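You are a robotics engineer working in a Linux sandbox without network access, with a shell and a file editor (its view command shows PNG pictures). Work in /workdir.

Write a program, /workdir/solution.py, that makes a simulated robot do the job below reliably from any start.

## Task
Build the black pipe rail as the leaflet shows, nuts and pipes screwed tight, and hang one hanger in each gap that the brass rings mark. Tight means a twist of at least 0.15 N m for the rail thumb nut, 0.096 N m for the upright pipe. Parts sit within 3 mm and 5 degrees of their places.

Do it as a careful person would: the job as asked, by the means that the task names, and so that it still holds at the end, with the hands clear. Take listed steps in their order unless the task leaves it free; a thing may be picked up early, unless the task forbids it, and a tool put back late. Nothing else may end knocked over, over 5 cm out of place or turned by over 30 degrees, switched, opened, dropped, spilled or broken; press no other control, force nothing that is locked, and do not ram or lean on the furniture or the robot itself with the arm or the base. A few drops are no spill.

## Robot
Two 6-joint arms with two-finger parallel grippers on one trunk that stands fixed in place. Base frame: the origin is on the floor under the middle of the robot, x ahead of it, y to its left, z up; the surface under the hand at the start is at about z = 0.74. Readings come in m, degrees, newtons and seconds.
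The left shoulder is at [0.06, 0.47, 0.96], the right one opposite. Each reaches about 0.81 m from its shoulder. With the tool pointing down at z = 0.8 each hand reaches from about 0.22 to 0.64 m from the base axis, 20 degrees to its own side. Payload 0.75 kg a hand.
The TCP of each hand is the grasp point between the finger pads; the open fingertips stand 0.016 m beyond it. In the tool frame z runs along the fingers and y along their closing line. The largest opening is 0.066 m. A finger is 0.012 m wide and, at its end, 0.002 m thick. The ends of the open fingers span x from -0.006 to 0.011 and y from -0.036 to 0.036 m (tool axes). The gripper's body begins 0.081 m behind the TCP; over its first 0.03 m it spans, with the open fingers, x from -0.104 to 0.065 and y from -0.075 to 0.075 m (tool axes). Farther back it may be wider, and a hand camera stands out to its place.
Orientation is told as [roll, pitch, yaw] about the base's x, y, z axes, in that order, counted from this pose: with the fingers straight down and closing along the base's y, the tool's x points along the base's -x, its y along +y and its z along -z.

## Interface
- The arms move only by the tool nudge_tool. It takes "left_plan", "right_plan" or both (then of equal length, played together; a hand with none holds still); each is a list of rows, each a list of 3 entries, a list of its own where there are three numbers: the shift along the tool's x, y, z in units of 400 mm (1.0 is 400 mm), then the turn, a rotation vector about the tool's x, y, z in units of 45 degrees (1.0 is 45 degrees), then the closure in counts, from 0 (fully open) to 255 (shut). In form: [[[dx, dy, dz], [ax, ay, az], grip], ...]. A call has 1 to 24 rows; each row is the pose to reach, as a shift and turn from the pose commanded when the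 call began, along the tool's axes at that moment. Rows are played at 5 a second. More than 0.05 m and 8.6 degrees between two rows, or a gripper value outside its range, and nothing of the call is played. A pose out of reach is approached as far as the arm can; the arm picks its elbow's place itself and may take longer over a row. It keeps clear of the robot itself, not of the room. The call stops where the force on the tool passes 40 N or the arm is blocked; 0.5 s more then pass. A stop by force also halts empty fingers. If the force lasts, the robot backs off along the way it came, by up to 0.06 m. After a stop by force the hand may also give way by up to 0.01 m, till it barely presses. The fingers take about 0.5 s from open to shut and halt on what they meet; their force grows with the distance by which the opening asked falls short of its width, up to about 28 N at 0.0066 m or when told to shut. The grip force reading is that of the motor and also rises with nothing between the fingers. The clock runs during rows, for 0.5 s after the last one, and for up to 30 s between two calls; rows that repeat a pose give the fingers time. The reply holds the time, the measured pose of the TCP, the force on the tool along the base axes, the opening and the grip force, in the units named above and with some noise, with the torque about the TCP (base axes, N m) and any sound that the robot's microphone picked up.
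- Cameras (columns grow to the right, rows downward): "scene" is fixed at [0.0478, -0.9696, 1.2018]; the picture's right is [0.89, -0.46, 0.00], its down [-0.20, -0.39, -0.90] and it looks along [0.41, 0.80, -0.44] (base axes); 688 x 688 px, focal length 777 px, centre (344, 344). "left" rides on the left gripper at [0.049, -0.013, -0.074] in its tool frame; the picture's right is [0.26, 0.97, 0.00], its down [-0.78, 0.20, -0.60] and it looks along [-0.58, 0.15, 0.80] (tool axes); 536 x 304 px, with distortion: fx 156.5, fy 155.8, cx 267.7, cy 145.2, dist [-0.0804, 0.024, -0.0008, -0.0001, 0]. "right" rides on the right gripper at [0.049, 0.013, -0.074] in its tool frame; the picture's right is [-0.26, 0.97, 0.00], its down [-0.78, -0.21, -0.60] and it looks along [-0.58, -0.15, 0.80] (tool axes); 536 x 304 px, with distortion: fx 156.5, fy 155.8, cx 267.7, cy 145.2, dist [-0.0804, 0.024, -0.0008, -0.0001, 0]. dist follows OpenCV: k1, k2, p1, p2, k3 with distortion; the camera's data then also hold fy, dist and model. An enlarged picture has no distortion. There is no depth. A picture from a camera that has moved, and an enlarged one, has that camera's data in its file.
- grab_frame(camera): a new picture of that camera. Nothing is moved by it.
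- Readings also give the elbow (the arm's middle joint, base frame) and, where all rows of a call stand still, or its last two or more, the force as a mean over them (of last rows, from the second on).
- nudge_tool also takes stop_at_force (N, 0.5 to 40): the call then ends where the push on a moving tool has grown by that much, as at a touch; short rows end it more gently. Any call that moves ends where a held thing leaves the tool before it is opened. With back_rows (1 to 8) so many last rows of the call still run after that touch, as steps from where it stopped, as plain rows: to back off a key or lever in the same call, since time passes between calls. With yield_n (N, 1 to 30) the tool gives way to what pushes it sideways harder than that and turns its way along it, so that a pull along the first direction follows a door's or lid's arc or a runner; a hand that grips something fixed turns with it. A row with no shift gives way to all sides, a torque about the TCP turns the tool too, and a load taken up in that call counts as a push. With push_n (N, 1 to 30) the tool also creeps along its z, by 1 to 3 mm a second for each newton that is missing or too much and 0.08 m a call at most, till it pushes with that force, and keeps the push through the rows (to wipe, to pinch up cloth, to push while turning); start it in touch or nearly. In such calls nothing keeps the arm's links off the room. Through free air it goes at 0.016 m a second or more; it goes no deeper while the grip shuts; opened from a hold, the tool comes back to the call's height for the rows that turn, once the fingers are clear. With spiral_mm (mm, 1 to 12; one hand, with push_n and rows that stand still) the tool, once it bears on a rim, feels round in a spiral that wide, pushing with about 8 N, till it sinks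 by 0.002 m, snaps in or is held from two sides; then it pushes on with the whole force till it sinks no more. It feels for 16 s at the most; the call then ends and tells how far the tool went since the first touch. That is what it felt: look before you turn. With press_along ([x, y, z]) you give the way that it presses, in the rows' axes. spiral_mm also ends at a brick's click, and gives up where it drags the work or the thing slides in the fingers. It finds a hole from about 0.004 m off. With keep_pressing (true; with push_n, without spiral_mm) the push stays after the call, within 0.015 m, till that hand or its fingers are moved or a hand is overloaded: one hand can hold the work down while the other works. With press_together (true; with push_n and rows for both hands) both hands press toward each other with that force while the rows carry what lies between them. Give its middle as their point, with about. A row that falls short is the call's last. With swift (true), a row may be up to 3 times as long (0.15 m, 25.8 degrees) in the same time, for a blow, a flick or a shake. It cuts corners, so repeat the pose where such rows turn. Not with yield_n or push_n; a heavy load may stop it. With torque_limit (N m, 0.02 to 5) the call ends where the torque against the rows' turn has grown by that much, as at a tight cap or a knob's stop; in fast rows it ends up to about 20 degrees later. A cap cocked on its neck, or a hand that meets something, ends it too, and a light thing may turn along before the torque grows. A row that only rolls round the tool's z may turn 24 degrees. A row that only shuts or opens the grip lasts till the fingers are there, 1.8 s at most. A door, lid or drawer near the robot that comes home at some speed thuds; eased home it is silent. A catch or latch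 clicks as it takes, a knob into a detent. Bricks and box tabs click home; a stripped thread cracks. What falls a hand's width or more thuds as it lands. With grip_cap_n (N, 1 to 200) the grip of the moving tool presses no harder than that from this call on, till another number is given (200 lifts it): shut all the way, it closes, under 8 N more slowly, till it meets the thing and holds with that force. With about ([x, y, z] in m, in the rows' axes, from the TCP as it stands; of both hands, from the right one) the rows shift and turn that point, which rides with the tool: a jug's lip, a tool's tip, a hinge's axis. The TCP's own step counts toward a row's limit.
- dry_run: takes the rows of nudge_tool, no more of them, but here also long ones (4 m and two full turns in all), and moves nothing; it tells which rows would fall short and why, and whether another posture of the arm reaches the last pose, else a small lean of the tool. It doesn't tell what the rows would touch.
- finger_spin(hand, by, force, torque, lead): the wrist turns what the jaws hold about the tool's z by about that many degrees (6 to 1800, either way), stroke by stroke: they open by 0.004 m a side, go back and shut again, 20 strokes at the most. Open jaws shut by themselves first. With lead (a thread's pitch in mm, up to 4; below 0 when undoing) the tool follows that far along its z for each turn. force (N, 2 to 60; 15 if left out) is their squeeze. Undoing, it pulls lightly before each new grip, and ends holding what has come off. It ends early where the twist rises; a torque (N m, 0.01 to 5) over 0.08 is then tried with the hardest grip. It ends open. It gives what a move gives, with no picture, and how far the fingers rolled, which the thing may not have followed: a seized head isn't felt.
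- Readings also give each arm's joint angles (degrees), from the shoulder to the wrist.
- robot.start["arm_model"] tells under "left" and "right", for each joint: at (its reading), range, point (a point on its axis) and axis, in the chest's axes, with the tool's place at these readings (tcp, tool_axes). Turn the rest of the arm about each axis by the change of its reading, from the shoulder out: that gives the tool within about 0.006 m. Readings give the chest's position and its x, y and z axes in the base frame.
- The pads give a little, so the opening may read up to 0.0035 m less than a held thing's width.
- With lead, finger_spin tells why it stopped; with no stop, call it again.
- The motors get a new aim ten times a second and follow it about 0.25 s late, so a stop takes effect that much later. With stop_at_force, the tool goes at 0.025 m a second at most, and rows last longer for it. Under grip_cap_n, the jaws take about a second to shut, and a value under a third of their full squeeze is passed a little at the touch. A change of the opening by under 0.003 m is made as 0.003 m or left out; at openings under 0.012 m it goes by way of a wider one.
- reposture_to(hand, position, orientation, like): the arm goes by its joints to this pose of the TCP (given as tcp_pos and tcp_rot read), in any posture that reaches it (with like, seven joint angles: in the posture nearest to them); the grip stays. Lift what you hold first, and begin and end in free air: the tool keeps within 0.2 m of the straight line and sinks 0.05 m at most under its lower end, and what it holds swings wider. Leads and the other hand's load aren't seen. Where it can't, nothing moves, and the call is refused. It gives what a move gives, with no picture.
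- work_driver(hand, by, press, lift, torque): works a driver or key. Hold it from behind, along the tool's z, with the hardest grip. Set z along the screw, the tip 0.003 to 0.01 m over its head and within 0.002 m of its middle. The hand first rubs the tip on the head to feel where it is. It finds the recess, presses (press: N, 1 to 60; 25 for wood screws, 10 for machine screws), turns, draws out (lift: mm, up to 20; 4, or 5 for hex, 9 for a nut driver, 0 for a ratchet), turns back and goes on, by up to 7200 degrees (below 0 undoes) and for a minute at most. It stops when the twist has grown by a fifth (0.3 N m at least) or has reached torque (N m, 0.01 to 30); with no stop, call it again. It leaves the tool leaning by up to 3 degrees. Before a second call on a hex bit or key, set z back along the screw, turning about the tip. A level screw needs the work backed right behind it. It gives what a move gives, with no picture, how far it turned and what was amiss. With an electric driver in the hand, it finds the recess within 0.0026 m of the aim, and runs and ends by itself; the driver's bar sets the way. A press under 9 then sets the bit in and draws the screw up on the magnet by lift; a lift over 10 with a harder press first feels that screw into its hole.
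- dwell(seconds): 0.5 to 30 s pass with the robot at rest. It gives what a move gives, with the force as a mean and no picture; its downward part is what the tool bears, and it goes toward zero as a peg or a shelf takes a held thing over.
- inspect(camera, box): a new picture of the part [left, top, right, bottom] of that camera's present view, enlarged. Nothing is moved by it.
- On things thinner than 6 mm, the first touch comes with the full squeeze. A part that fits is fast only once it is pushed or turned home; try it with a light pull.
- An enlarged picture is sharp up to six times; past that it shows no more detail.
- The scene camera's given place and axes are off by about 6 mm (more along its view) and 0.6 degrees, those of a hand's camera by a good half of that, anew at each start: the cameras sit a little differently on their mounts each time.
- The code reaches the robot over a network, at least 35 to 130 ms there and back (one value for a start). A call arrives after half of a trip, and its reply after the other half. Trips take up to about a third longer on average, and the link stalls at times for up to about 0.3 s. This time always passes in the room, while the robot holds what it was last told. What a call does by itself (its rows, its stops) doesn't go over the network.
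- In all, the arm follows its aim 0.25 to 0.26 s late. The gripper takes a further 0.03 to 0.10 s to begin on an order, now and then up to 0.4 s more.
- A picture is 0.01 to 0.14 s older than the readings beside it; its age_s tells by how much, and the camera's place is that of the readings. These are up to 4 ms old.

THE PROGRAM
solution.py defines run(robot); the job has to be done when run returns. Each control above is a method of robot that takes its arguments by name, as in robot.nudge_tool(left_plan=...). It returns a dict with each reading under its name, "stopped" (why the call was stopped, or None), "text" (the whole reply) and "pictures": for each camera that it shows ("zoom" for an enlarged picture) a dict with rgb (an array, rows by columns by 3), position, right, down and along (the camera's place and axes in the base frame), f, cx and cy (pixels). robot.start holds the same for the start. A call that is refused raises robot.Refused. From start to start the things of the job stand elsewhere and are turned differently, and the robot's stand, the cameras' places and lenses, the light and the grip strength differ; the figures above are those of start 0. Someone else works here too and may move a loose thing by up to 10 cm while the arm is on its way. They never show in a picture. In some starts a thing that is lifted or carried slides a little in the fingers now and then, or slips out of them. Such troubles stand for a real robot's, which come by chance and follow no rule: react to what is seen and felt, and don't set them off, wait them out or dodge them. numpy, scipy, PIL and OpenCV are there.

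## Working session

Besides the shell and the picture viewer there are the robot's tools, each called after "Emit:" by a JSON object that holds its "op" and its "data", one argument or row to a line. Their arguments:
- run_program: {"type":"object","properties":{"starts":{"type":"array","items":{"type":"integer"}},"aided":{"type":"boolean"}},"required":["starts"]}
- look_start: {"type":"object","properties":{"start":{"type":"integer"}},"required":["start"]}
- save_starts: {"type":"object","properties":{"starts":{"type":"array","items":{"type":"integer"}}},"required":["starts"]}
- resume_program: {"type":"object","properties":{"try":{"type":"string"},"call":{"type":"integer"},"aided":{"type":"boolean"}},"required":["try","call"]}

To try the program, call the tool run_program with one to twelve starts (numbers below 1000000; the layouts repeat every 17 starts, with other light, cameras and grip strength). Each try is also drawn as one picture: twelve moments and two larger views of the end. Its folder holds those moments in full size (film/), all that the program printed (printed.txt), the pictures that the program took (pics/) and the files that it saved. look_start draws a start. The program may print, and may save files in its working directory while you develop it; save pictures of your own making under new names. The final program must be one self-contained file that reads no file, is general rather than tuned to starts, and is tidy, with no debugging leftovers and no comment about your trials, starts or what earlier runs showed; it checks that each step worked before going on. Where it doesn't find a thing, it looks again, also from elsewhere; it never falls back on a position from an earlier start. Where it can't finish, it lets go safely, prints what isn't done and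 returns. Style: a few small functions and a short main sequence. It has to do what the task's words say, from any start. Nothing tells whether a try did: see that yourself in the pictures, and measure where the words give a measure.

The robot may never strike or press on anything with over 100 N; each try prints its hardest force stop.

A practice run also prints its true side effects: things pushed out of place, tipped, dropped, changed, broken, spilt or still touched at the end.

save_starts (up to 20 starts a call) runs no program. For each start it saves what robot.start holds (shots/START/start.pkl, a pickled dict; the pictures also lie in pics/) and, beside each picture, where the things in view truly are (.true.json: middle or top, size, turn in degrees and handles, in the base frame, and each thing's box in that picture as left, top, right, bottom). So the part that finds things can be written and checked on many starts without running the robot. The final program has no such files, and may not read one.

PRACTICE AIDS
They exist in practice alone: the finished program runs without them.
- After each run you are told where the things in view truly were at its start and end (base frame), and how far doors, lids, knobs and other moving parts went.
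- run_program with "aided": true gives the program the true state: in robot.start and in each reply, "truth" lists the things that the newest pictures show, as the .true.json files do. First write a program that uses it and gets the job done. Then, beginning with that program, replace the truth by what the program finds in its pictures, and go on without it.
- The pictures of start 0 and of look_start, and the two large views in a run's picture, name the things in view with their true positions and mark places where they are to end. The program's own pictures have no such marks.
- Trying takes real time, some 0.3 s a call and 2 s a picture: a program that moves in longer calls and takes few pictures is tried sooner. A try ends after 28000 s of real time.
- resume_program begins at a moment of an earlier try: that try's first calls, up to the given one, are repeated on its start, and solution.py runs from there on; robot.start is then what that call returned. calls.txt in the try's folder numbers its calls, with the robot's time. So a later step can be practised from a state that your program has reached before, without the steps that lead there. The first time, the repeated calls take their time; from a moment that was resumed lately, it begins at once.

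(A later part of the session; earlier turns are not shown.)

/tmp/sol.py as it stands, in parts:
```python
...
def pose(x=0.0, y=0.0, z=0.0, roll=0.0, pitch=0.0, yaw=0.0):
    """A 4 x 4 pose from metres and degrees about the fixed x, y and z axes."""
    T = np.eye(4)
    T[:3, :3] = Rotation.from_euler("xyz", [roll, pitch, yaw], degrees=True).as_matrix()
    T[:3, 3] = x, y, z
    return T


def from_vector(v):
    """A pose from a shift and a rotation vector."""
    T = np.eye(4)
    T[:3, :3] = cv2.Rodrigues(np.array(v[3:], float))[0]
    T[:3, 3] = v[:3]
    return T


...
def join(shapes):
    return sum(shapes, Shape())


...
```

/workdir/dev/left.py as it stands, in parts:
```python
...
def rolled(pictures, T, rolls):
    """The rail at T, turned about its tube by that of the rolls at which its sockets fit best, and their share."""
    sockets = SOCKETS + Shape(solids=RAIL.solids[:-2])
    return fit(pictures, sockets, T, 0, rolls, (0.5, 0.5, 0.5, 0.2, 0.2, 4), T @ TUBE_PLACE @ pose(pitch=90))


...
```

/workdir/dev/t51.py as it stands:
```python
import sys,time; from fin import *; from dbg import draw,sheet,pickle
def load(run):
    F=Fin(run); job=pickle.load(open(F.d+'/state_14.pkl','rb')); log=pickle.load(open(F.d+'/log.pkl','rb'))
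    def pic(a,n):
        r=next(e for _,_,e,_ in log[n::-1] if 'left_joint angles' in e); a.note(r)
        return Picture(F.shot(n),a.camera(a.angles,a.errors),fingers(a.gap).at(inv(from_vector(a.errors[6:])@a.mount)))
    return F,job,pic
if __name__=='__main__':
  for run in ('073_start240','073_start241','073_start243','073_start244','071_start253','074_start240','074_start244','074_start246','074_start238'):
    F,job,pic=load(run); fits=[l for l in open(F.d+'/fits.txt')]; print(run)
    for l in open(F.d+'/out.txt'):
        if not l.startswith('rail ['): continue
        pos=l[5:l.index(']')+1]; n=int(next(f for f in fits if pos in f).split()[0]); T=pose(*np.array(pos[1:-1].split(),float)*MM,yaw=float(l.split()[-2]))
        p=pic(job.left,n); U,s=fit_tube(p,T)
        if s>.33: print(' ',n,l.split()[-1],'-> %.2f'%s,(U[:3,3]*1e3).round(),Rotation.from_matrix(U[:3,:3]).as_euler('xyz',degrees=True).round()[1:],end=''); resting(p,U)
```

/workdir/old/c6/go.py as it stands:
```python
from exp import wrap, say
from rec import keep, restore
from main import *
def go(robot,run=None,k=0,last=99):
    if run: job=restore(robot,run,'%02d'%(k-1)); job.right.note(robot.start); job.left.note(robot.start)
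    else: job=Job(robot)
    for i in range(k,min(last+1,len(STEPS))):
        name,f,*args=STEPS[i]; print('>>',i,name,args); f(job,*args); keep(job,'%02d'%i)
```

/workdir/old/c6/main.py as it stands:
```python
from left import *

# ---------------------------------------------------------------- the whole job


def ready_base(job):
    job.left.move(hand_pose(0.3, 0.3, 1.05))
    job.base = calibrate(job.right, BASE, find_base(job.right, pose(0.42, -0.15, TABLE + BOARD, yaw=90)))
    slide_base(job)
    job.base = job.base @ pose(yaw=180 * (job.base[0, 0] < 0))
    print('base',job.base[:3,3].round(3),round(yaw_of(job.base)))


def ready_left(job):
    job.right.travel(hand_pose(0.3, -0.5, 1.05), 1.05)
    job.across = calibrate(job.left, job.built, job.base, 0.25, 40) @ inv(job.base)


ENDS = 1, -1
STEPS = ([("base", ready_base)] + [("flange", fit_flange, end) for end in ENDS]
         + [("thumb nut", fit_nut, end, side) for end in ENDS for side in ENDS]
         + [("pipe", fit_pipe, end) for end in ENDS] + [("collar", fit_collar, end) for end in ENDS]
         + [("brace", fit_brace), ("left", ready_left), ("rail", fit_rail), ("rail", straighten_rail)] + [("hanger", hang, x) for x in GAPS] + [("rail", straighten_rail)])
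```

```bash
cd /workdir/dev; cat see.py; cat go.py
```

```text
from arm import *

# ---------------------------------------------------------------- finding things

def SEEN(arm,*a): getattr(arm.robot,'seen',lambda *a:0)(*a)  #D
CELL = 2 * MM
AREA = np.stack(np.meshgrid(np.arange(0.16, 0.70, CELL), np.arange(-0.70, 0.50, CELL), indexing="ij"), -1)


def top_view(picture, z):
    """What the picture shows on the level z of the work area, as multiples of the table's colour; NaN where unseen."""
    points = np.dstack([AREA, np.full(AREA.shape[:2], z)])
    colours = cv2.remap(picture.rgb, picture.pixels(points).astype(np.float32), None, cv2.INTER_LINEAR) + 4.0
    seen = picture.shows(points.reshape(-1, 3)).reshape(AREA.shape[:2])
    green = (colours[..., 1] - colours[..., 0])[seen]
    table = np.median(colours[seen][green >= np.percentile(green, 85)], axis=0)
    return np.where(seen[..., None], colours / table, np.nan)


def warmth(colours):
    return (colours[..., 0] - colours[..., 2]) / (colours[..., 0] + colours[..., 2])


def oak(colours):
    return np.clip((warmth(colours) - 0.21) / 0.05, -1, 1)


def brass(colours):
    return np.maximum(warmth(colours) - 0.25, 0) / 0.15


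def black(colours):
    return np.clip((0.6 - colours.max(-1)) / 0.15, -1, 1)


def bare(colours):
    return (colours[..., 0] < 1.07 * colours[..., 1]) & (colours[..., 1] > 0.45)


# A look is a patch of colour and the parts that it may be, each with the way that it rests and the turns to try.
# A part counts as found with the least share of its edges, if it comes out no further than play off the floor.
Look = namedtuple("Look", "cue floor heights size yaws least parts play", defaults=[[], 0.012])
ANY_WAY, ROUND, UPRIGHT = range(-90, 90, 5), range(0, 360, 15), pose()
BASE_LOOK = Look(oak, TABLE + BOARD, [0], (0.34, 0.14), ANY_WAY, 0.75)
RAIL_LOOK = Look(black, TRAY, [0.028], (0.27, 0.018), ANY_WAY, 0.48)
STANDING = [Look(oak, TRAY + 0.014, [0.01], (0.296, 0.044), ANY_WAY, 0.8, [("brace", UPRIGHT, (-2, 0, 2))]),
            Look(black, TRAY, [0.005], (0.066, 0.066), [0], 0.6, [("flange", UPRIGHT, ANY_WAY)]),
            Look(black, TRAY, [0.035, 0.09, 0.145], (0.014, 0.014), [0], 0.6, [("pipe", UPRIGHT, [0])], 0.006),
            Look(brass, TRAY, [0.013], (0.02, 0.02), [0], 0.7, [("collar", UPRIGHT, [0]), ("nut", UPRIGHT, [0])])]
FALLEN = [STANDING[0]._replace(floor=TRAY + 0.007, least=0.55),
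          Look(black, TRAY, [0.012], (0.066, 0.066), [0], 0.5, [("flange", UPRIGHT, ANY_WAY)]
               + [("flange", pose(z=0.01, pitch=18) @ pose(yaw=yaw), ROUND) for yaw in range(0, 180, 30)]),
          Look(black, TRAY, [0.008], (0.15, 0.017), ANY_WAY, 0.6, [("pipe", pose(-0.075, 0, 0.0084, pitch=90), range(-4, 5, 2))]),
          STANDING[3]._replace(least=0.62)]
TUMBLES = [pose(pitch=pitch, yaw=yaw) @ pose(z=-10 * MM) for pitch in range(50, 181, 13)
           for yaw in np.linspace(0, 360, int(26 * np.sin(pitch * DEG)) + 1, endpoint=False)]


def beyond_box(points, length, width):
    return np.maximum(abs(points[..., 0]) - length / 2, abs(points[..., 1]) - width / 2)


def cells_in(T):
    """The cells of the work area in the frame T."""
    return (AREA - T[:2, 3]) @ T[:2, :2]


def box_sums(values, length, width, yaw):
    """For each cell, the sum of the values under a box round it, in square metres."""
    n = int(np.hypot(length, width) / 2 / CELL)
    near = np.dstack(np.mgrid[-n:n + 1, -n:n + 1]) * CELL @ pose(yaw=yaw)[:2, :2]
    box = np.clip(0.5 - beyond_box(near, length, width) / CELL, 0, 1)
    return cv2.filter2D(values, -1, box * length * width / box.sum(), borderType=cv2.BORDER_REPLICATE)


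def standout(values, length, width, yaw, rim=0.024):
    """For each cell, by how much the values under a box exceed those round the box."""
    inner, outer = (box_sums(values, length + more, width + more, yaw) for more in (0, rim))
    return inner / (length * width) - (outer - inner) / (rim * (length + width + rim))


def spots(picture, look, where=True):
    """Yields the rough poses at which a part's colour stands out, the surest first."""
    levels = [np.nan_to_num(look.cue(top_view(picture, look.floor + height))) for height in look.heights]
    table = np.array([np.min([standout(level, *look.size, yaw) for level in levels], axis=0) for yaw in look.yaws]) * where
    while table.max() > 0.6:
        k, i, j = np.unravel_index(table.argmax(), table.shape)
        T = pose(*AREA[i, j], look.floor, yaw=look.yaws[k])
        yield T
        table[:, beyond_box(cells_in(T), *look.size) < look.size[1] / 2] = 0


def spot_base(picture, work=BASE):
    """The base as one picture shows it, or None."""
    for T in spots(picture, BASE_LOOK):
        T, share = refine([picture], Shape(PLANK.edges, solids=work.solids), T, (15, 15, 15, 3, 3, 3), (12, 8, 6, 4, 3, 2))
        if share > BASE_LOOK.least:
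            return T
    return None


def bare_table(pictures):
    return np.any([bare(top_view(picture, TABLE + 3 * MM)) for picture in pictures], axis=0)


def clutter(pictures, base):
    """1 for each cell where no picture shows the bare table or the base, and the x of the table's near edge."""
    table = bare_table(pictures)
    edge = AREA[np.argmax(table[:, abs(AREA[0, :, 1] + 0.15) < 0.15].mean(1) > 0.35), 0, 0]
    free = table | (beyond_box(cells_in(base), 0.352, 0.152) < 0)
    free = np.where(AREA[..., 0] < edge + 3 * CELL, AREA[..., 0] > max(edge - 0.015, 0.205), free)
    return cv2.morphologyEx(1.0 - free, cv2.MORPH_OPEN, np.ones((5, 5))), edge


def hand_pose(x, y, z, yaw=0.0, tilt=0.0, roll=0.0):
    """The fingers point down, tilted away from the camera's side; at yaw 0 they close along y."""
    return pose(x, y, z, roll, -tilt, yaw) @ DOWN


def views_over(arm, base, aside, lean, count=8):
    """Poses within reach, turned in all sorts of ways, with the camera above the base or that far toward the shoulder."""
    views = []
    for easing in np.linspace(0, 1, 5000):
        leaning = len(views) * 2.4 + RANDOM.normal() * (10 * aside + 3 * easing)
        T = hand_pose(0, 0, 0, RANDOM.uniform(-180, 180), lean * np.cos(leaning) - 10, 1.1 * lean * np.sin(leaning))
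        eye = apply(base, [RANDOM.uniform(-0.12, 0.12), 0, RANDOM.uniform(0.25, 0.31)])
        eye[:2] += RANDOM.uniform(0.5, 1) * (aside + 0.2 * easing) * unit(arm.pivots[0, :2] - eye[:2])
        T[:3, 3] = eye - (T @ arm.mount)[:3, 3]
        ends = apply(inv(T @ arm.mount) @ base, [(0.15, 0, 0), (-0.15, 0, 0)])
        in_view = (abs(ends[:, 0]) < 1.2 * ends[:, 2]) & (abs(ends[:, 1] / ends[:, 2] + 0.45) < 0.4)
        angles = arm.angles_for(T) if in_view.any() and T[0, 3] < 0.54 and T[2, 3] > 0.94 + aside / 8 else None
        if angles is not None and angles[2] > 25 and abs(angles[3]) < 60:
            views.append((angles[5], T))
        if len(views) == count:
            break
    return [T for _, T in sorted(views, key=lambda view: view[0])]


def facing(point, eye):
    """A pose at the point whose z looks at the eye."""
    T = pose(*point)
    T[:3, :3] = Rotation.align_vectors([eye - point], [(0, 0, 1)])[0].as_matrix()
    return T


def sight_ends(arm, work, base, least):
    """Close pictures of the work's ends that show the least share of its edges, each with the work's pose as the camera has it."""
    whole = arm.look()
    if work is BASE:
        T = spot_base(whole)
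    else:
        pivot = facing(apply(base, (0, 0, 0.04)), whole.camera[:3, 3])
        T, _ = fit([whole], work, base, 50, range(-8, 9, 2), (8, 8, 15, 5, 5, 3), pivot)
    points = np.zeros((0, 3)) if T is None else whole.edges(work, T)[0]
    ends = [points[end * points[:, 0] > 0.07] for end in (1, -1)]
    pictures = [arm.look(apply(T, end), 15 * MM) for end in ends if len(end) > 20]
    if not pictures:
        return []
    T, share = refine(pictures, work, T, (8, 8, 8, 3, 3, 2), (10, 6, 4, 3, 2))
    SEEN(arm,pictures[0],work,T,share)  #D
    return [(picture, inv(picture.camera) @ T) for picture in pictures if share > least]


def sight_fingers(arm):
    """How well a picture shows the open fingers; that picture, their edges, and the tool's pose as the camera has it."""
    tips = join(finger(side, arm.gap)[0] for side in (1, -1))
    picture = arm.look(apply(arm.tool, [(0, 0.04, 0.02), (0, -0.04, 0.02), (0, 0, -0.02)]))
    picture.screen = Shape()
    T, share = refine([picture], tips, search([picture], tips, arm.tool, (12, 12, 12), step=0.8), (2, 2, 2, 0.3, 0.3, 0.3))
    SEEN(arm,picture,tips,T,share)  #D
    print('fingers %.2f'%share,(arm.errors[6:9]+to_vector(inv(T) @ arm.tool)[:3]).round(4)*1e3)  #D
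    return share, (picture, tips, inv(picture.camera) @ T)


def fit_errors(arm, tips, sightings, work, base):
    """Sets the arm's errors so that all pictures agree. Gives the base's pose."""
    pictures = [tips[0]] + [picture for picture, _ in sightings]
    shapes = [tips[1]] + [work] * len(sightings)
    poses = [tips[0].camera @ tips[2]] + [picture.camera @ T for picture, T in sightings]
    poses[1:] = [T @ pose(yaw=180 * (T[:2, 0] @ base[:2, 0] < 0)) for T in poses[1:]]

    def place(x):
        for picture in pictures:
            picture.camera = arm.camera(picture.angles, x[:12])
        return [arm.chain(tips[0].angles + x[:6])[0]] + [base @ pose(*x[12:15], yaw=x[15])] * len(sightings)

    x = np.zeros(16)
    for reaches in ((300, 30, 8), (6,), (4,), (3,)):
        pairs = [match(*triple, reaches[-1]) for triple in zip(pictures, shapes, poses)]
        weights = np.concatenate([pair[3] for pair in pairs])

        def misses(x):
            return np.concatenate([((picture.pixels(apply(T, points)) - uv) * n).sum(1)
                                   for picture, T, (points, uv, n, _) in zip(pictures, place(x), pairs)])
        for reach in reaches:
            x = adjust(misses, weights, x, np.r_[ERROR_SPREAD, 0.03, 0.03, 1 * MM, 3], reach)
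        poses = place(x)
    arm.errors = x[:12]
    e=x[:12].copy(); e[6:]*=np.repeat([1e3,1/DEG],3); print('cal',len(sightings),np.percentile(abs(misses(x))[weights>.5],[50,75,90]).round(2),e.round(2),(x[12:]*[1e3,1e3,1e3,1]).round(1))  #D
    return poses[1]


def calibrate(arm, work, base, aside=0.0, lean=25):
    """Looks at the work from many sides to learn the arm's errors. Gives the base's pose as this arm has it."""
    sightings, tips, best = [], None, 0
    for least in 0.58, 0.56, 0.53:
        for view in views_over(arm, base, aside, lean):
            arm.travel(view, 0.94 + aside / 4)
            if best < 0.85:
                best, tips = max((best, tips), sight_fingers(arm), key=lambda seen: seen[0])
            sightings += sight_ends(arm, work, base, least)
        if len(sightings) > 7:
            return fit_errors(arm, tips, sightings, work, pose(*base[:2, 3], TABLE + BOARD, yaw=yaw_of(base)))
    raise Trouble("the base is not seen well")


SURVEY = [(0.36, -0.08, 15), (0.36, -0.28, 15), (0.52, -0.24, -30), (0.44, -0.48, -30), (0.36, -0.40, 15),
          (0.24, -0.52, 105), (0.36, -0.52, 105), (0.48, -0.52, 105), (0.40, -0.12, 105)]


def fit(pictures, shape, guess, span, turns=(0,), spread=(5, 5, 5, 3, 3, 4), pivot=None):
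    """The shape's pose within span mm of the guess and the share of its edges found. Span, turns and spread go by the pivot's axes."""
    inner = np.eye(4) if pivot is None else inv(pivot) @ guess
    T = search(pictures, shape.at(inner), guess @ inv(inner), span * np.array([1, 1, 0]), turns)
    T, share = refine(pictures, shape.at(inner), T, spread, (10, 6, 4, 3, 2, 2))
    return T @ inner, share


def sight(arm, shape, guess, span=12, details=None, load=Shape(), **options):
    """Takes a close picture of the shape, or one of each set of points in details, and fits it there."""
    pictures = [arm.look(apply(guess, points), (span + 3) * MM, load) for points in details or [shape.points()]]
    T, share = fit(pictures, shape, guess, span, **options)
    for k,p in enumerate(pictures): SEEN(arm,p,shape,T,share,k+1-len(pictures))  #D
    return T, share


def aboard(base, T, margin=0.0):
    return beyond_box(apply(inv(base), T[:3, 3]), 0.34, 0.14) < margin


def middle_of(name, T):
    return apply(T, SHAPES[name].points().mean(0) * (0, 0, 1))


def inside(shape, name, T):
    return shape.distance(apply(T, [(0, 0, SHAPES[name].points()[:, 2].max() / 2)])) < 4 * MM


def identify(pictures, look, guess):
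    """The part that best fits close pictures of the spot: its share of edges found, its name and its pose."""
    found = []
    for name, rest, turns in look.parts:
        T, share = fit(pictures, SHAPES[name], guess @ rest, 12, turns, (5, 5, 5, 4, 4, 6), guess)
        found.append((share * (abs((T - guess @ rest)[2, 3]) < look.play), name, T))
        if found[-1][0] > 0.75:
            break
    return max(found, key=lambda candidate: candidate[0])


def yellow(picture, points):
    """Up to 1 for each point at which a close picture shows brass, down to -1 where it shows something else."""
    colours = cv2.remap(cv2.GaussianBlur(picture.rgb, (0, 0), 1), picture.pixels(points).astype(np.float32), None, cv2.INTER_LINEAR)
    _, g, b = cv2.split(colours + 4.0)
    cue = cv2.morphologyEx(np.clip(((g - b) / (g + b) - 0.3) / 0.04, -1, 1), cv2.MORPH_CLOSE, np.ones((5, 5)))
    return cue * picture.shows(points.reshape(-1, 3)).reshape(cue.shape)


def silhouette(pictures, shape, middle, span):
    """The tumbled pose within span mm of the middle at which the shape covers most brass, and how many square mm that is."""
    shifts, table = (np.indices([2 * span + 1] * 3).reshape(3, -1).T - span) * MM, 0
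    for picture in pictures:
        eye = picture.camera[:3, 3]
        plane = facing(middle, eye)
        cells = apply(plane, np.dstack([*np.mgrid[-40:41, -40:41], np.zeros((81, 81))]) * MM)
        cue, behind = yellow(picture, cells), (1.1 * cells - 0.1 * eye)[20:61, 20:61].reshape(-1, 3)
        local = shifts @ plane[:3, :3]
        i, j = np.round(40 + local[:, :2] / MM / (1 - local[:, 2:] / norm(eye - middle))).astype(int).T
        masks = [1.0 * shape.at(pose(*middle) @ T).hides(behind, eye).reshape(41, 41) for T in TUMBLES]
        table += np.array([cv2.filter2D(cue, -1, mask)[i, j] for mask in masks])
    tumble, shift = np.unravel_index(table.argmax(), table.shape)
    return pose(*middle + shifts[shift]) @ TUMBLES[tumble], table.max() / len(pictures)


def identify_tumbled(pictures, names, guess):
    """Of the small parts with these names, the one whose outline best fits the brass at the spot: that area, its name and its pose."""
    found = []
    for name in names:
        T, _ = silhouette(pictures, SHAPES[name], apply(guess, (0, 0, 0.013)), 16)
        T, area = silhouette(pictures, SHAPES[name], middle_of(name, T), 3)
        found.append((area, name, refine(pictures, SHAPES[name], T, (2, 2, 2, 8, 8, 0.1), (4, 3, 2, 2))[0]))
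    return max(found, key=lambda candidate: candidate[0])


def unknown_spots(picture, look, base, known):
    """Yields the spots near the camera that the shape known() does not account for."""
    eye = picture.camera[:3, 3]
    away = norm(AREA - eye[:2], axis=-1)
    for guess in spots(picture, look, (away < 0.25) & (away > max(look.heights) / 2) & (AREA[..., 0] > 0.2) & (AREA[..., 1] < 0.08)):
        raised = pose(*(base[2, 3] - look.floor) * (eye - guess[:3, 3]) / (eye[2] - look.floor)) @ guess
        guess = raised if aboard(base, raised) and look.cue is not oak else guess
        if not known().hides(apply(guess, [(0, 0, look.heights[0] - 2 * MM)]), eye)[0]:
            yield guess


def find_base(arm, work, guess):
    """Looks for the base from above, first where it was. Of its two like poses, gives the one nearer to the guess."""
    for x, y, yaw in [(*guess[:2, 3], (yaw_of(guess) + 145) % 180 - 40), (0.38, -0.14, 0), (0.42, -0.16, 105), (0.4, -0.3, 105)]:
        arm.travel(arm.drawn_in(hand_pose(x, y, 1.02, yaw, -5)), 1.02)
        T = spot_base(arm.look(), work)
        if T is not None:
            T = pose(*T[:2, 3], guess[2, 3], yaw=yaw_of(T) + 180 * (T[:2, 0] @ guess[:2, 0] < 0))
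            return level(refine([arm.look(apply(T, PLANK.points()))], work, T, (8, 8, 0.5, 0.05, 0.05, 3), (12, 8, 6, 4, 3, 2))[0])
    raise Trouble("the base is not to be seen")
from exp import wrap, say, scene
from rec import keep, restore
import main
from main import *
def go(robot,run=None,k=0,last=99,tries=3,mid=False):
    if run: job=restore(robot,run,'%02d'%(k-1)); job.right.note(robot.start); job.left.note(robot.start)
    else: job=Job(robot)
    for a in (job.left,job.right) if mid else ():
        if abs(a.slack).max()>3: a.slack=a.sag(a.angles); a.closure=255
    for i in range(k,min(last+1,len(STEPS))):
        name,f,*args=STEPS[i]; print('>>',i,name)
        for n in range(int(mid and i==k),tries):
            job.retries=n
            try:
                if n: recover(job,n>1)
                f(job,*args); break
            except (Trouble,robot.Refused) as e:
                import traceback
                print('TROUBLE call',robot.n,repr(e),' < '.join(f.name for f in traceback.extract_tb(e.__traceback__)[:0:-1]))
        else: print('FAILED',i,name); return
        keep(job,'%02d'%i)
    if last>=len(STEPS)-1: clear_hands(job)
    print('DONE')


def inject(counts):
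    """dev: lets loads fall in mid-carry"""
    import task
    real=task.carry; counts=Counter(counts); import os; rng=np.random.default_rng(int(os.getcwd().split('start')[-1]))
    def carry(job,goal):
        a=job.right; name=a.load.name
        if counts[name]>0 and a.load.held[2,2]<-.9 and job.anchor is not None and norm((goal-a.tool)[:2,3])>.1:
            counts[name]-=1; move=a.move; share=rng.uniform(.2,.8)
            def broken(g,step=30*MM):
                if norm((g-a.tool)[:2,3])<.08: return move(g,step)
                path=a.path_to(g,step); a.move=move; k=int(len(path)*share); a.follow(path[:k+1]); a.closure=60; a.follow(path[k+1:k+3]); print('INJECTED',name,(a.tool[:3,3]*1e3).round()); raise Trouble('dropped')
            a.move=broken
        try: return real(job,goal)
        finally: a.__dict__.pop('move',None)
    task.carry=carry


def drops(robot,n=4):
    """dev: after the slide, drops small parts in awkward places and fetches them again"""
    import os,traceback; no=int(os.getcwd().split('start')[-1]); rng=np.random.default_rng(no); job=Job(robot); a=job.right
    def tried(f,*args,tries=4):
        for k in range(tries):
            try:
                if k: recover(job,k>1)
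                f(job,*args); return True
            except (Trouble,robot.Refused) as e: print('TROUBLE call',robot.n,repr(e),' < '.join(f.name for f in traceback.extract_tb(e.__traceback__)[:0:-1]))
    for i in range(4):
        print('>>',i)
        if not tried(*STEPS[i][1:]): print('FAILED',i); return
        keep(job,'%02d'%i)
    for i in range(n):
        name='collar' if i==2 else 'nut'
        if not tried(fetch,name): print('FAILED fetch'); return
        side=np.sign(apply(inv(job.base),(0.4,-0.6,0))[1]); spot=apply(job.base,(rng.uniform(-.09,.08),side*rng.uniform(.05,.115),0))
        yaw=rng.uniform(-60,60); tilt=rng.choice([-1,1])*rng.uniform(25,55); h=rng.uniform(.03,.07)
        G=hand_pose(*spot[:2],.775+h,yaw,tilt)
        if a.angles_for(G) is None or not a.clears_body(G): G=hand_pose(*spot[:2],.775+h,yaw,abs(tilt))
        try: carry(job,G)
        except Trouble as e: print(e)
        a.load=None; a.grip(40); print('>> DROP',i,name,(a.tool[:3,3]*1e3).round(),'base',job.base[:2,3].round(3)); recover(job,False)
        for k in range(3):
            fallen=[(m,T) for m,T in job.things if not upright(T)]
            if not fallen and not job.missing(): break
            # only the dropped one counts as loose
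            loose=job.loose
            def only(m): 
                L=Job.loose(job,m); F=[T for T in L if not upright(T)]
                return F or ([] if m in job.missing() else L)
            job.loose=only
            ok=tried(fetch,name); del job.loose
            if not ok: print('LOST',i); return
            print('STOOD',i,robot.n); set_down(job)
        keep(job,'d%d'%i)
    print('DONE')


def brace_trials(robot,run,errors):
    """dev: enters the brace with deliberate errors at the near end, swings it in, lifts it off again"""
    import task
    job=restore(robot,run,'11'); arm=job.right; arm.note(robot.start); job.left.note(robot.start); job.bumps=[]
    fetch(job,'brace'); place=turned_to_suit(job,pose(z=SEAT+37*MM),(0,180)); real=task.refit_base
    for n,(near,far) in enumerate(errors):
        def wrong(job,pictures,place):
            real(job,pictures,place); print('  singles',[R(job.base@pose(e*POST),level(fit([p],job.built,job.base,2,(0,),(5,5,.01,.01,.01,.01))[0])@pose(e*POST))[:2].tolist() for p,e in zip(pictures,(1,-1,1,1))])
            job.base=job.base@pose(y=(near+far)/2*MM,yaw=(far-near)/250/DEG)
        task.refit_base=wrong; print('>> trial',near,far,'call',robot.n)
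        enter(job,place,BRACE_VIEWS); in_hand(arm); print('  depths',depths(job,place).round(1))
        for turn in SWINGS:
            if depths(job,place).min()>3.5 or depths(job,place).max()<3.5: break
            swing_in(job,place,turn); in_hand(arm); print('  depths',depths(job,place).round(1),'hand pitch %.0f'%(np.arcsin(arm.tool[0,2])/DEG))
        for k in range(8):
            if depths(job,place).max()<-5: break
            start=arm.tool; t0=np.ptp(depths(job,place)); arm.move(above(start,12),3*MM); in_hand(arm); print('  lift',depths(job,place).round(1),R(job.base@place,arm.tool@arm.load.held)[[0,1,5]])
            if np.ptp(depths(job,place))>t0+10:
                arm.move(pose(*turned(np.array([1.2*MM,0]),137*k))@start,3*MM); in_hand(arm); print('  back',depths(job,place).round(1))
        else: print('STUCK'); return
        if abs(arm.load.held[2,0])>.2:
            print('regrip'); put_back(arm); withdraw(arm); look_round(job); fetch(job,'brace')


def left_test(robot,rails=(),blind=()):
    """dev: the left hand's fetching and carrying without the rest of the build"""
    import os,traceback,left; no=int(os.getcwd().split('start')[-1]); job=Job(robot); a=job.left; rng=np.random.default_rng(no)
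    def tried(f,*args,first=0):
        for job.retries in range(first,5):
            try:
                if job.retries:
                    if holding(a) and job.retries>1: put_back(a)
                    withdraw(a); withdraw(job.right)
                f(*args); return True
            except (Trouble,robot.Refused) as e: print('TROUBLE call',robot.n,repr(e),' < '.join(f.name for f in traceback.extract_tb(e.__traceback__)[:0:-1]))
    a.move(REST['left']); job.base=calibrate(job.right,BASE,find_base(job.right,BASE,job.base)); job.built=BASE+Shape()
    if not tried(calibrate_left,job): return
    keep(job,'14'); job.base=pose(.41,-.12,.761,yaw=16)
    real=left.sight; left.sight=lambda arm,shape,guess,*x,**k:(guess,1) if shape is job.built else real(arm,shape,guess,*x,**k)
    def rail():
        view=(RAIL,(3,3,2,1,3,3),ends_of(RAIL,-1))
        if not holding(a): fetch_rail(job)
        watch_from(job,0,80,25,None); a.travel(left_goal(job,above(RAIL_PLACE,38)),HIGH)
        if not watched(job,*view): raise Trouble('not seen in hand')
        a.arrive(left_goal(job,above(RAIL_PLACE,19)),(0.8,2.5,0.4)); watched(job,*view)
    if no in rails:
        for k in range(4):
            print('>> rail',k)
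            if not tried(rail,first=int(k>0)): return print('FAILED',k)
            if k==2: break
            if not k: home=a.load.home
            share=rng.uniform(0,.35); G=home.copy(); G[:2,3]+=share*(a.tool-home)[:2,3]; G[2,3]=rng.uniform(.82,.95) if share<.06 else rng.uniform(.93,1.0)
            a.travel(G,HIGH); a.load=None; a.grip(30); robot.dwell(seconds=1.5); print('DROP',(a.tool[:3,3]*1e3).round(),'call',robot.n); scene(robot,np.array([*G[:2,3],.78]),.5)
        return print('DONE')
    for x in GAPS:
        print('>>',x)
        if no in blind: job.slots=[]
        if not tried(fetch_hanger,job): return print('FAILED',x)
        a.travel(left_goal(job,threading(job,x)[-1]),.96); a.move(above(a.tool,-40)); a.load=None; a.grip(18); a.move(above(a.tool,40))
    print('DONE')
```

```bash
cd /workdir/dev; cat parts.py | sed -n 1,260p
```

```text
from geo import *

# ---------------------------------------------------------------- the parts, each with its origin under its middle

TABLE = 0.74
TRAY = 0.744
TRAY_RIM = 0.753
BOARD = 0.021
SEAT = 0.0012
THREAD = 0.0045
POST = 0.125
STUD = 0.028


def finger(side, gap):
    """One finger in the tool frame: the edges near its tip and its bulk."""
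    def out(points):
        return [(x, side * (y + gap / 2 / MM), z) for x, y, z in points]
    blade = [(9.2, -0.3, 17), (-2.3, -0.3, 17), (9.2, 3, 17), (-2.3, 3, 17), (20, 4, -36), (20, 26, -36),
             (-29, 6, -58), (-29, 34, -58)]
    root = [(x, y, z) for x, z in ((20, -36), (29, -48), (29, -58), (24, -80), (-29, -80), (-29, -58)) for y in (6, 35)]
    edges = line(*out([(8.2, 0, 16), (-1.6, 0, 16), (-14.3, 3.4, -20)]), step=2) + line(*out([(8.2, 2.3, 16), (15.6, 17.5, -20)]))
    return edges, solid(out(blade)) + solid(out(root))


def fingers(gap):
    return finger(1, gap)[1] + finger(-1, gap)[1]


def stud(x, y):
    return rod(3, 0, 20, x, y, n=8) + circle(2, 22.2, x, y, n=12)


PLANK = plank(339.4, 139.4, 20, step=6)
BASE = PLANK + join(stud(x, y) for x in (-125, 125) for y in (-28, 28))
FLANGE = (circle(38, 0) + circle(38, 5) + rod(38, 0, 5, n=2) + rod(13.9, 5, 17, n=4) + circle(13.9, 17, n=32)
          + circle(10.15, 17, n=32) + circle(3.55, 5, 0, 28, n=20) + circle(3.55, 5, 0, -28, n=20))
NUT = (circle(11.6, 21) + circle(3.3, 21, n=24) + rod(11.6, 10, 21, n=5) + circle(11.6, 10, n=32) + rod(7.9, 0, 10, n=4)
       + circle(7.9, 0, n=20) + circle(3.3, 0, n=12))
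COLLAR = circle(12.85, 20) + circle(9.2, 20) + rod(12.85, 0, 20) + circle(12.85, 0, n=32)
PIPE = rod(8.4, 1.5, 148, n=30) + circle(6.9, 150, n=32) + circle(8.4, 1.5, n=20)
BRACE = (plank(295.7, 44, 10, step=5) + circle(9.6, 0, 125) + circle(9.6, 0, -125)).at(pose(z=10 * MM))
SHAPES = {"flange": FLANGE, "nut": NUT, "pipe": PIPE, "collar": COLLAR, "brace": BRACE}
PALM = solid([(x, y, z) for x in (-104, 65) for y in (-75, 75) for z in (-81, -300)])
CAMERA = solid([(x, y, z) for x in (25, 75) for y in (-38, 38) for z in (-62, -100)])


def band(r, z0, z1, x=0):
    return rod(r, z0, z1, x, n=(z1 - z0 + 1) // 2) + circle(r, z0, x, n=24) + circle(r, z1, x, n=24)


RINGS = join(band(10.3, z - 1, z + 1) for z in range(-64, 65, 32))
TUBE = rod(8.4, -98, 98, n=50) + RINGS + join(band(13, z, z + 6) for z in (-104, 98)) + rod(11.4, -117, -104) + rod(11.4, 104, 117)
SOCKETS = band(13.8, 0, 14, 125) + band(13.8, 0, 14, -125)
TUBE_PLACE = pose(z=28 * MM)
RAIL = TUBE.at(TUBE_PLACE @ pose(pitch=90)) + SOCKETS

ARC = np.linspace(-38, 180, 11) * DEG
BOW = strip([(-5, 49), (-69, 21), (-75, 14), (-75, 0), (75, 0), (75, 14), (69, 21), (5, 49)],
            [(0, 41), (-66, 14), (-68, 12), (-68, 6), (68, 6), (68, 12), (66, 14), (0, 41)], 5)
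HOOK = strip([(5, 49), (3, 59.5), *zip(18 * np.cos(ARC), 87 + 18 * np.sin(ARC))],
             [(-5, 49), (-3, 63), *zip(12.5 * np.cos(ARC), 87 + 12.5 * np.sin(ARC))], 5)
HANGER = (BOW + HOOK).at(pose(roll=90))
```

```bash
cd /workdir/dev; grep -n "^12[0-9] \|^17[0-9] " ../runs/073_start240/fits.txt; grep -n "watched" ../runs/073_start240/out.txt ../runs/074_start246/out.txt ../runs/071_start253/out.txt; cat fin.py; grep -n "def R\b\|def R(" *.py
```

```text
20:121 432 [ 408.8 -119.3  936.6] 0.70
21:122 432 [ 408.8 -119.3  936.6] 0.70
22:129 432 [ 408.6 -120.3  922.8] 0.72
26:173 432 [ 410.2 -124.9  932. ] 0.60
27:174 432 [ 410.2 -124.9  932. ] 0.60
../runs/073_start240/out.txt:12:  watched [ 0.5  0.1  0.3  0.6  0.1 -0.3] 0.70 at [ -0.9   1.  175.6   1.3  -0.1  -0.8]
../runs/073_start240/out.txt:13:  watched [-0.3  0.3 -0.1  0.1 -0.2  0.1] 0.72 at [ -1.4   0.1 161.8   0.3  -0.    0.3]
../runs/073_start240/out.txt:21:  watched [ 5.4 -5.1 -3.5 -0.  -0.8  1. ] 0.60 at [ -1.1  -4.8 171.    0.8  -0.8   0.3]
../runs/073_start240/out.txt:22:  watched [-0.2  0.4  0.5 -0.  -0.  -0.1] 0.55 at [ -0.6  -0.1 162.3  -0.1  -0.3  -0.1]
../runs/073_start240/out.txt:56:  watched [ 4.7 -4.7 -3.1  0.2 -1.3  1.5] 0.62 at [ -1.   -4.5 171.1   0.8  -1.4   0.7]
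../runs/073_start240/out.txt:57:  watched [-0.2  0.2  0.3  0.  -0.1  0. ] 0.60 at [ -0.2   0.1 162.   -0.1  -0.2   0. ]
../runs/073_start240/out.txt:85:  watched [ 4.9 -3.  -1.9 -0.1 -0.4 -0.2] 0.61 at [ -1.1  -3.3 170.9   1.   -0.6  -0.9]
../runs/073_start240/out.txt:86:  watched [-0.2  0.1  0.5  0.   0.   0.1] 0.61 at [ -0.3   0.5 159.8   0.    0.    0.1]
../runs/074_start246/out.txt:17:  watched [ 0.3  0.7 -0.1 -0.   0.2 -0.2] 0.64 at [ -1.4   1.6 173.7   0.7  -0.   -0.6]
../runs/074_start246/out.txt:18:  watched [ 0.2  0.2  0.2  0.  -0.   0. ] 0.64 at [  1.7  -0.2 161.7   0.   -0.    0.3]
../runs/074_start246/out.txt:26:  watched [-0.3  0.7 -0.5  0.   0.3 -0.5] 0.64 at [ -0.8   0.8 174.    1.1  -0.2  -0.4]
../runs/074_start246/out.txt:27:  watched [-0.4  0.1  0.4 -0.1  0.   0. ] 0.63 at [ -1.1  -0.5 163.   -0.3   0.3   0. ]
../runs/074_start246/out.txt:42:  watched [ 0.   0.2 -0.2 -0.3  0.5  0.1] 0.66 at [  0.5   0.8 174.4   0.6   0.2   0.2]
../runs/074_start246/out.txt:43:  watched [-0.2 -0.2  0.5 -0.1 -0.1  0. ] 0.66 at [ -0.9  -0.7 163.    0.2  -0.2  -0. ]
../runs/071_start253/out.txt:12:  watched [-0.5  4.1  3.2 -0.1 -1.4  1.9] 0.67 at [ -1.2   3.9 178.3   1.   -1.8   1.3]
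../runs/071_start253/out.txt:13:  watched [ 0.  -0.2  0.6 -0.  -0.   0. ] 0.69 at [ -0.9  -0.4 163.5  -0.2   0.1   0. ]
../runs/071_start253/out.txt:15:  watched [ 0.  -0.   0.2 -0.1  0.1 -0.1] 0.68 at [  1.8   0.7 144.2   0.1  -0.1   0. ]
"""offline pictures of a final-build run (uncalibrated camera)"""
import glob,json,cv2,numpy as np
from main import *
class Fin:
    def __init__(s,run):
        s.d='/workdir/runs/'+run; s.calls=[l.split() for l in open(s.d+'/calls.txt')]
        s.ins=[(int(c[0]),float(c[1])) for c in s.calls if c[3]=='inspect']
        s.z=sorted(glob.glob(s.d+'/pics/*zoom*.png'),key=lambda f:int(f.split('/')[-1].split('_')[0]))
    def shot(s,n):
        f=s.z[[k for k,_ in s.ins].index(n)]; shot=json.load(open(f[:-4]+'.json')); shot['rgb']=cv2.imread(f)[...,::-1].copy(); return shot
    def pic(s,n,screen=Shape()):
        shot=s.shot(n); return Picture(shot,camera_pose(shot),screen)
    def between(s,t0,t1): return [(n,t) for n,t in s.ins if t0<=t<=t1]
task.py:18:def R(a,b): return (to_vector(inv(a)@b)*np.repeat([1e3,1/DEG],3)).round(1)  #D
```

```bash
cd /workdir/dev; cat > t52.py <<'E'
from t51 import *
import re
for run in ('073_start240','073_start241','073_start243','073_start244','071_start253','074_start240','074_start244','074_start246','074_start238'):
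    F,job,pic=load(run); fits=[l.split() for l in open(F.d+'/fits.txt')]; print(run)
    base=pose(.41,-.12,.761,yaw=16)
    for l in open(F.d+'/out.txt'):
        if not l.startswith('  watched'): continue
        v=np.array(l[l.rindex('[')+1:l.rindex(']')].split(),float); T=base@from_vector(v*np.repeat([MM,DEG],3))
        ns=[int(f[0]) for f in fits if norm(np.array(re.findall(r'-?\d+\.\d*',' '.join(f[2:]))[:3],float)-T[:3,3]*1e3)<.3]
        if not ns: continue
        ps=[pic(job.right,n) for n in ns]; t=time.time()
        U,s=rolled(ps,T,range(0,360,3)); V,s0=rolled(ps,T,range(-6,7,3))
        print(' ',ns,'z %.0f'%v[2],l.split(']')[1].split()[0],'any %.0f %.2f'%(R(T,U)[3],s),'near %.1f %.2f'%(R(T,V)[3],s0),'%.1fs'%(time.time()-t))
E
python t52.py
```

```text
073_start240
  [121, 122] z 176 0.70 any 1 0.64 near 0.9 0.64 0.3s
  [129, 130] z 162 0.72 any -0 0.66 near -0.0 0.66 0.3s
  [173, 174] z 171 0.60 any 89 0.56 near 6.4 0.03 0.3s
  [181, 182] z 162 0.55 any 89 0.62 near -0.4 0.05 0.3s
  [300, 301] z 171 0.62 any 89 0.68 near 3.6 0.06 0.2s
  [307, 308] z 162 0.60 any 89 0.63 near 2.1 0.04 0.3s
  [428, 429] z 171 0.61 any 94 0.61 near -2.5 0.07 0.3s
  [434, 435] z 160 0.61 any 94 0.65 near 5.6 0.07 0.3s
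073_start241
  [119, 120] z 173 0.77 any 0 0.68 near 0.1 0.68 0.2s
  [132, 133] z 163 0.76 any -0 0.66 near -0.3 0.66 0.3s
  [185, 186] z 175 0.74 any -0 0.65 near -0.3 0.65 0.3s
  [201, 202] z 162 0.77 any -0 0.70 near -0.1 0.70 0.3s
073_start243
  [127, 128] z 174 0.76 any -0 0.74 near -0.2 0.74 0.2s
  [135, 136] z 160 0.75 any -0 0.69 near -0.2 0.69 0.3s
  [202, 203] z 173 0.62 any -13 0.75 near -12.7 0.75 0.2s
  [209, 210] z 162 0.64 any -13 0.71 near -12.9 0.74 0.3s
073_start244
  [117, 118] z 175 0.72 any 0 0.69 near 0.2 0.69 0.3s
  [125, 126] z 161 0.73 any -0 0.68 near -0.0 0.68 0.3s
  [176, 177] z 175 0.28 any -92 0.08 near -8.2 0.06 0.2s
071_start253
074_start240
  [114, 115] z 178 0.69 any -0 0.61 near -0.1 0.61 0.3s
  [121, 122] z 162 0.72 any 0 0.63 near 0.0 0.63 0.3s
  [168, 169] z 175 0.70 any 0 0.62 near 0.1 0.62 0.2s
  [174, 175] z 161 0.69 any -0 0.61 near -0.3 0.61 0.3s
  [217, 218] z 176 0.71 any 0 0.65 near 0.5 0.65 0.2s
  [226, 227] z 160 0.70 any 0 0.65 near 0.1 0.65 0.3s
074_start244
  [118, 119] z 175 0.72 any 0 0.71 near 0.3 0.71 0.2s
  [124, 125] z 163 0.75 any 0 0.71 near 0.2 0.71 0.3s
  [220, 221] z 173 0.74 any -0 0.65 near -0.1 0.65 0.2s
  [226, 227] z 162 0.75 any -0 0.72 near -0.1 0.72 0.2s
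074_start246
  [151, 152] z 174 0.64 any 88 0.65 near -2.3 0.04 0.2s
  [160, 161] z 162 0.64 any 89 0.66 near 3.0 0.06 0.2s
  [210, 211] z 174 0.64 any 124 0.69 near -6.9 0.05 0.2s
  [222, 223] z 163 0.63 any 124 0.67 near 4.2 0.06 0.3s
  [305, 306] z 174 0.66 any 159 0.75 near -0.3 0.06 0.2s
  [222, 223, 311, 312] z 163 0.66 any 159 0.38 near 2.3 0.07 0.5s
074_start238
  [115, 116] z 173 0.70 any -0 0.67 near -0.1 0.67 0.2s
  [123, 124] z 160 0.71 any -0 0.69 near -0.3 0.69 0.2s
  [166, 167] z 178 0.71 any -0 0.69 near -0.3 0.69 0.2s
  [172, 173] z 163 0.71 any -0 0.70 near -0.2 0.70 0.2s
  [225, 226] z 173 0.71 any -0 0.69 near -0.2 0.69 0.3s
  [237, 238] z 164 0.71 any -0 0.71 near -0.3 0.71 0.3s
```

```bash
cd /workdir/dev; cat ../runs/071_start253/out.txt | head -30; tail -12 ../runs/071_start253/fits.txt; ls ../runs | tail -60; grep -n "def look" -A22 arm.py; grep -n "def upright" -A3 *.py | head; grep -n "def lower" -A22 task.py
```

```text
fingers 0.94 [-0.6 -0.  -1.9]
cal 8 [0.25 0.42 0.94] [ 0.25  0.15 -0.26 -1.51  2.74 -0.5  -0.6   0.   -1.87  0.06  0.02  0.15] [-23.2   8.3   0.7   0.6]
fingers 0.85 [ 7.4  4.4 -3.8]
cal 10 [0.25 0.48 0.79] [ 0.48  0.2   0.23 -0.54 -1.17 -2.1   7.42  4.41 -3.94  0.2  -0.25 -0.08] [ 0.3 -4.8 -1.  -0. ]
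== 14: call 92 t=100 cpu=10 08:13
rail [678.9 326.4 742.6] -0.4 0.15
rail [463.9 368.7 740.4] 24.7 0.65
  sockets 149.4 0.11
  near [-1.  -0.1 -2.6  0.2  0.1 -0.5] 0.45
 1.3,1.0 1.6,0.8 1.0,0.7 0.6,0.5 0.0,0.3  lifted 0.0164 [  7.2   1.  -10.4]
  watch [0. 0. 0. 0. 0. 0.] 1.00
  watched [-0.5  4.1  3.2 -0.1 -1.4  1.9] 0.67 at [ -1.2   3.9 178.3   1.   -1.8   1.3]
  watched [ 0.  -0.2  0.6 -0.  -0.   0. ] 0.69 at [ -0.9  -0.4 163.5  -0.2   0.1   0. ]
  lower 19.5 left 0.4 owed -0.7 dF 0.1 [1.8 0.4 0.2]
  watched [ 0.  -0.   0.2 -0.1  0.1 -0.1] 0.68 at [  1.8   0.7 144.2   0.1  -0.1   0. ]
DONE
78 208 [ 433.9 -104.5  772. ] 0.53
83 208 [ 439.7 -104.8  760.7] 0.78
92 208 [ 432.3 -104.1  760.7] 0.82
96 432 [678.9 326.4 742.6] 0.15
100 432 [463.9 368.7 740.4] 0.65
106 432 [463.8 368.1 737.7] 0.45
121 432 [ 416.8 -107.5  939.3] 0.67
122 432 [ 416.8 -107.5  939.3] 0.67
133 432 [ 418.2 -111.6  924.5] 0.69
134 432 [ 418.2 -111.6  924.5] 0.69
142 432 [ 420.6 -109.9  905.2] 0.68
143 432 [ 420.6 -109.9  905.2] 0.68
064_start224
064_start225
064_start226
064_start227
064_start228
064_start229
064_start230
064_start231
064_start232
064_start233
064_start234
064_start235
065_start227
065_start229
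066_start229
067_start236
067_start237
067_start238
067_start239
067_start240
067_start241
067_start242
067_start243
067_start244
067_start245
067_start246
067_start247
069_start241
069_start245
070_start248
070_start249
070_start250
070_start251
070_start252
070_start253
070_start254
070_start255
070_start256
070_start257
070_start258
070_start259
071_start152
071_start169
071_start253
071_start254
072_start169
072_start240
072_start241
072_start243
072_start244
072_start251
072_start254
073_start240
073_start241
073_start243
073_start244
074_start238
074_start240
074_start244
074_start246
128:    def look(self, points=None, margin=10 * MM, load=Shape()):
129-        """A picture of these points and a margin round them, or of the whole view; load is what the hand holds."""
130-        self.settle()
131-        box = [0, 0, *self.lens["rgb"].shape[1::-1]]
132-        if points is not None:
133-            local = apply(inv(self.camera(self.angles, self.errors)), np.reshape(points, (-1, 3)))
134-            local[:, 2] = np.maximum(local[:, 2], 0.4 * norm(local, axis=1))
135-            uv = cv2.projectPoints(local, np.zeros(3), np.zeros(3), np.diag([1.0, 1, 1]), np.array(self.lens["dist"]))[0]
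136-            uv = uv[:, 0] * self.lens["f"] + [self.lens["cx"], self.lens["cy"]]
137-            half = np.maximum(np.ptp(uv, axis=0) / 2 + margin * self.lens["f"] / local[:, 2].min(), 26)
138-            half = np.minimum(half, np.array(box[2:]) / 2)
139-            middle = np.clip((uv.min(0) + uv.max(0)) / 2, half, box[2:] - half)
140-            box = [int(v) for v in np.r_[middle - half, middle + half]]
141-        shot = self.robot.inspect(camera=self.side, box=box)["pictures"]["zoom"]
142-        self.note_pose(pose(*-self.lens_offset) @ camera_pose(shot) @ inv(self.mount), self.angles)
143-        screen = (fingers(self.gap) + load).at(inv(from_vector(self.errors[6:]) @ self.mount))
144-        picture = Picture(shot, self.camera(self.angles, self.errors), screen)
145-        picture.angles = self.angles
146-        self.last = picture  #D
147-        return picture
148-
149-    # motion
150-
exp.py:29:def upright(T): return pose(*T[:3,3],yaw=yaw_of(T))
exp.py-30-def say(a,t=""): print(t,(a.tool[:3,3]*1e3).round(1),"F",a.reply[a.side+"_force"],"M",a.reply[a.side+"_moment"],"gap",a.gap,a.reply["stopped"],[l for l in a.reply["text"].split("\n") if not l.startswith(("left","right","chest","time","stopped"))] or "")
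exp.py-31-def scene(robot,P,size):
exp.py-32-    z=robot.start['pictures']['scene']; d=P-z['position']; Z=d@z['along']; x,y=z['cx']+z['f']*(d@z['right'])/Z,z['cy']+z['f']*(d@z['down'])/Z; h=z['f']*size/2/Z
--
task.py:167:def upright(T):
task.py-168-    return T[2, 2] > 0.7
task.py-169-
task.py-170-
130:def lower(arm, goal, push=9):
131-    """Steps straight down to the goal, or until something holds the hand up. Gives how many mm it fell short."""
132-    free, leading, owed = arm.force[2], np.array([0, 1, 1, 0, 1, 0]), 0
133-    left = (arm.tool[2, 3] - goal[2, 3]) / MM
134-    l0=left  #D
135-    while left > 0.5 and owed < push and arm.force[2] - free < push:
136-        aim = max(left - 3.5, -0.5)
137-        arm.step(above(goal, aim), leading)
138-        left, leading = (arm.tool[2, 3] - goal[2, 3]) / MM, 1
139-        owed = 0.9 * owed + left - aim
140-    print('  lower %.1f left %.1f owed %.1f dF %.1f'%(l0,left,owed,arm.force[2]-free),arm.miss(goal).round(1))  #D
141-    return left
142-
143-
144-def holding(arm):
145-    """Whether the hand still holds its load."""
146-    if arm.load and abs(arm.gap / MM - arm.load.width) > 3:
147-        arm.load = None
148-    return bool(arm.load)
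149-
150-
151-def seize(arm, name, T, hand, width):
152-    """Shuts the fingers on the part at T, which they centre, and lifts it. The hand is the tool's intended pose on the part."""
```

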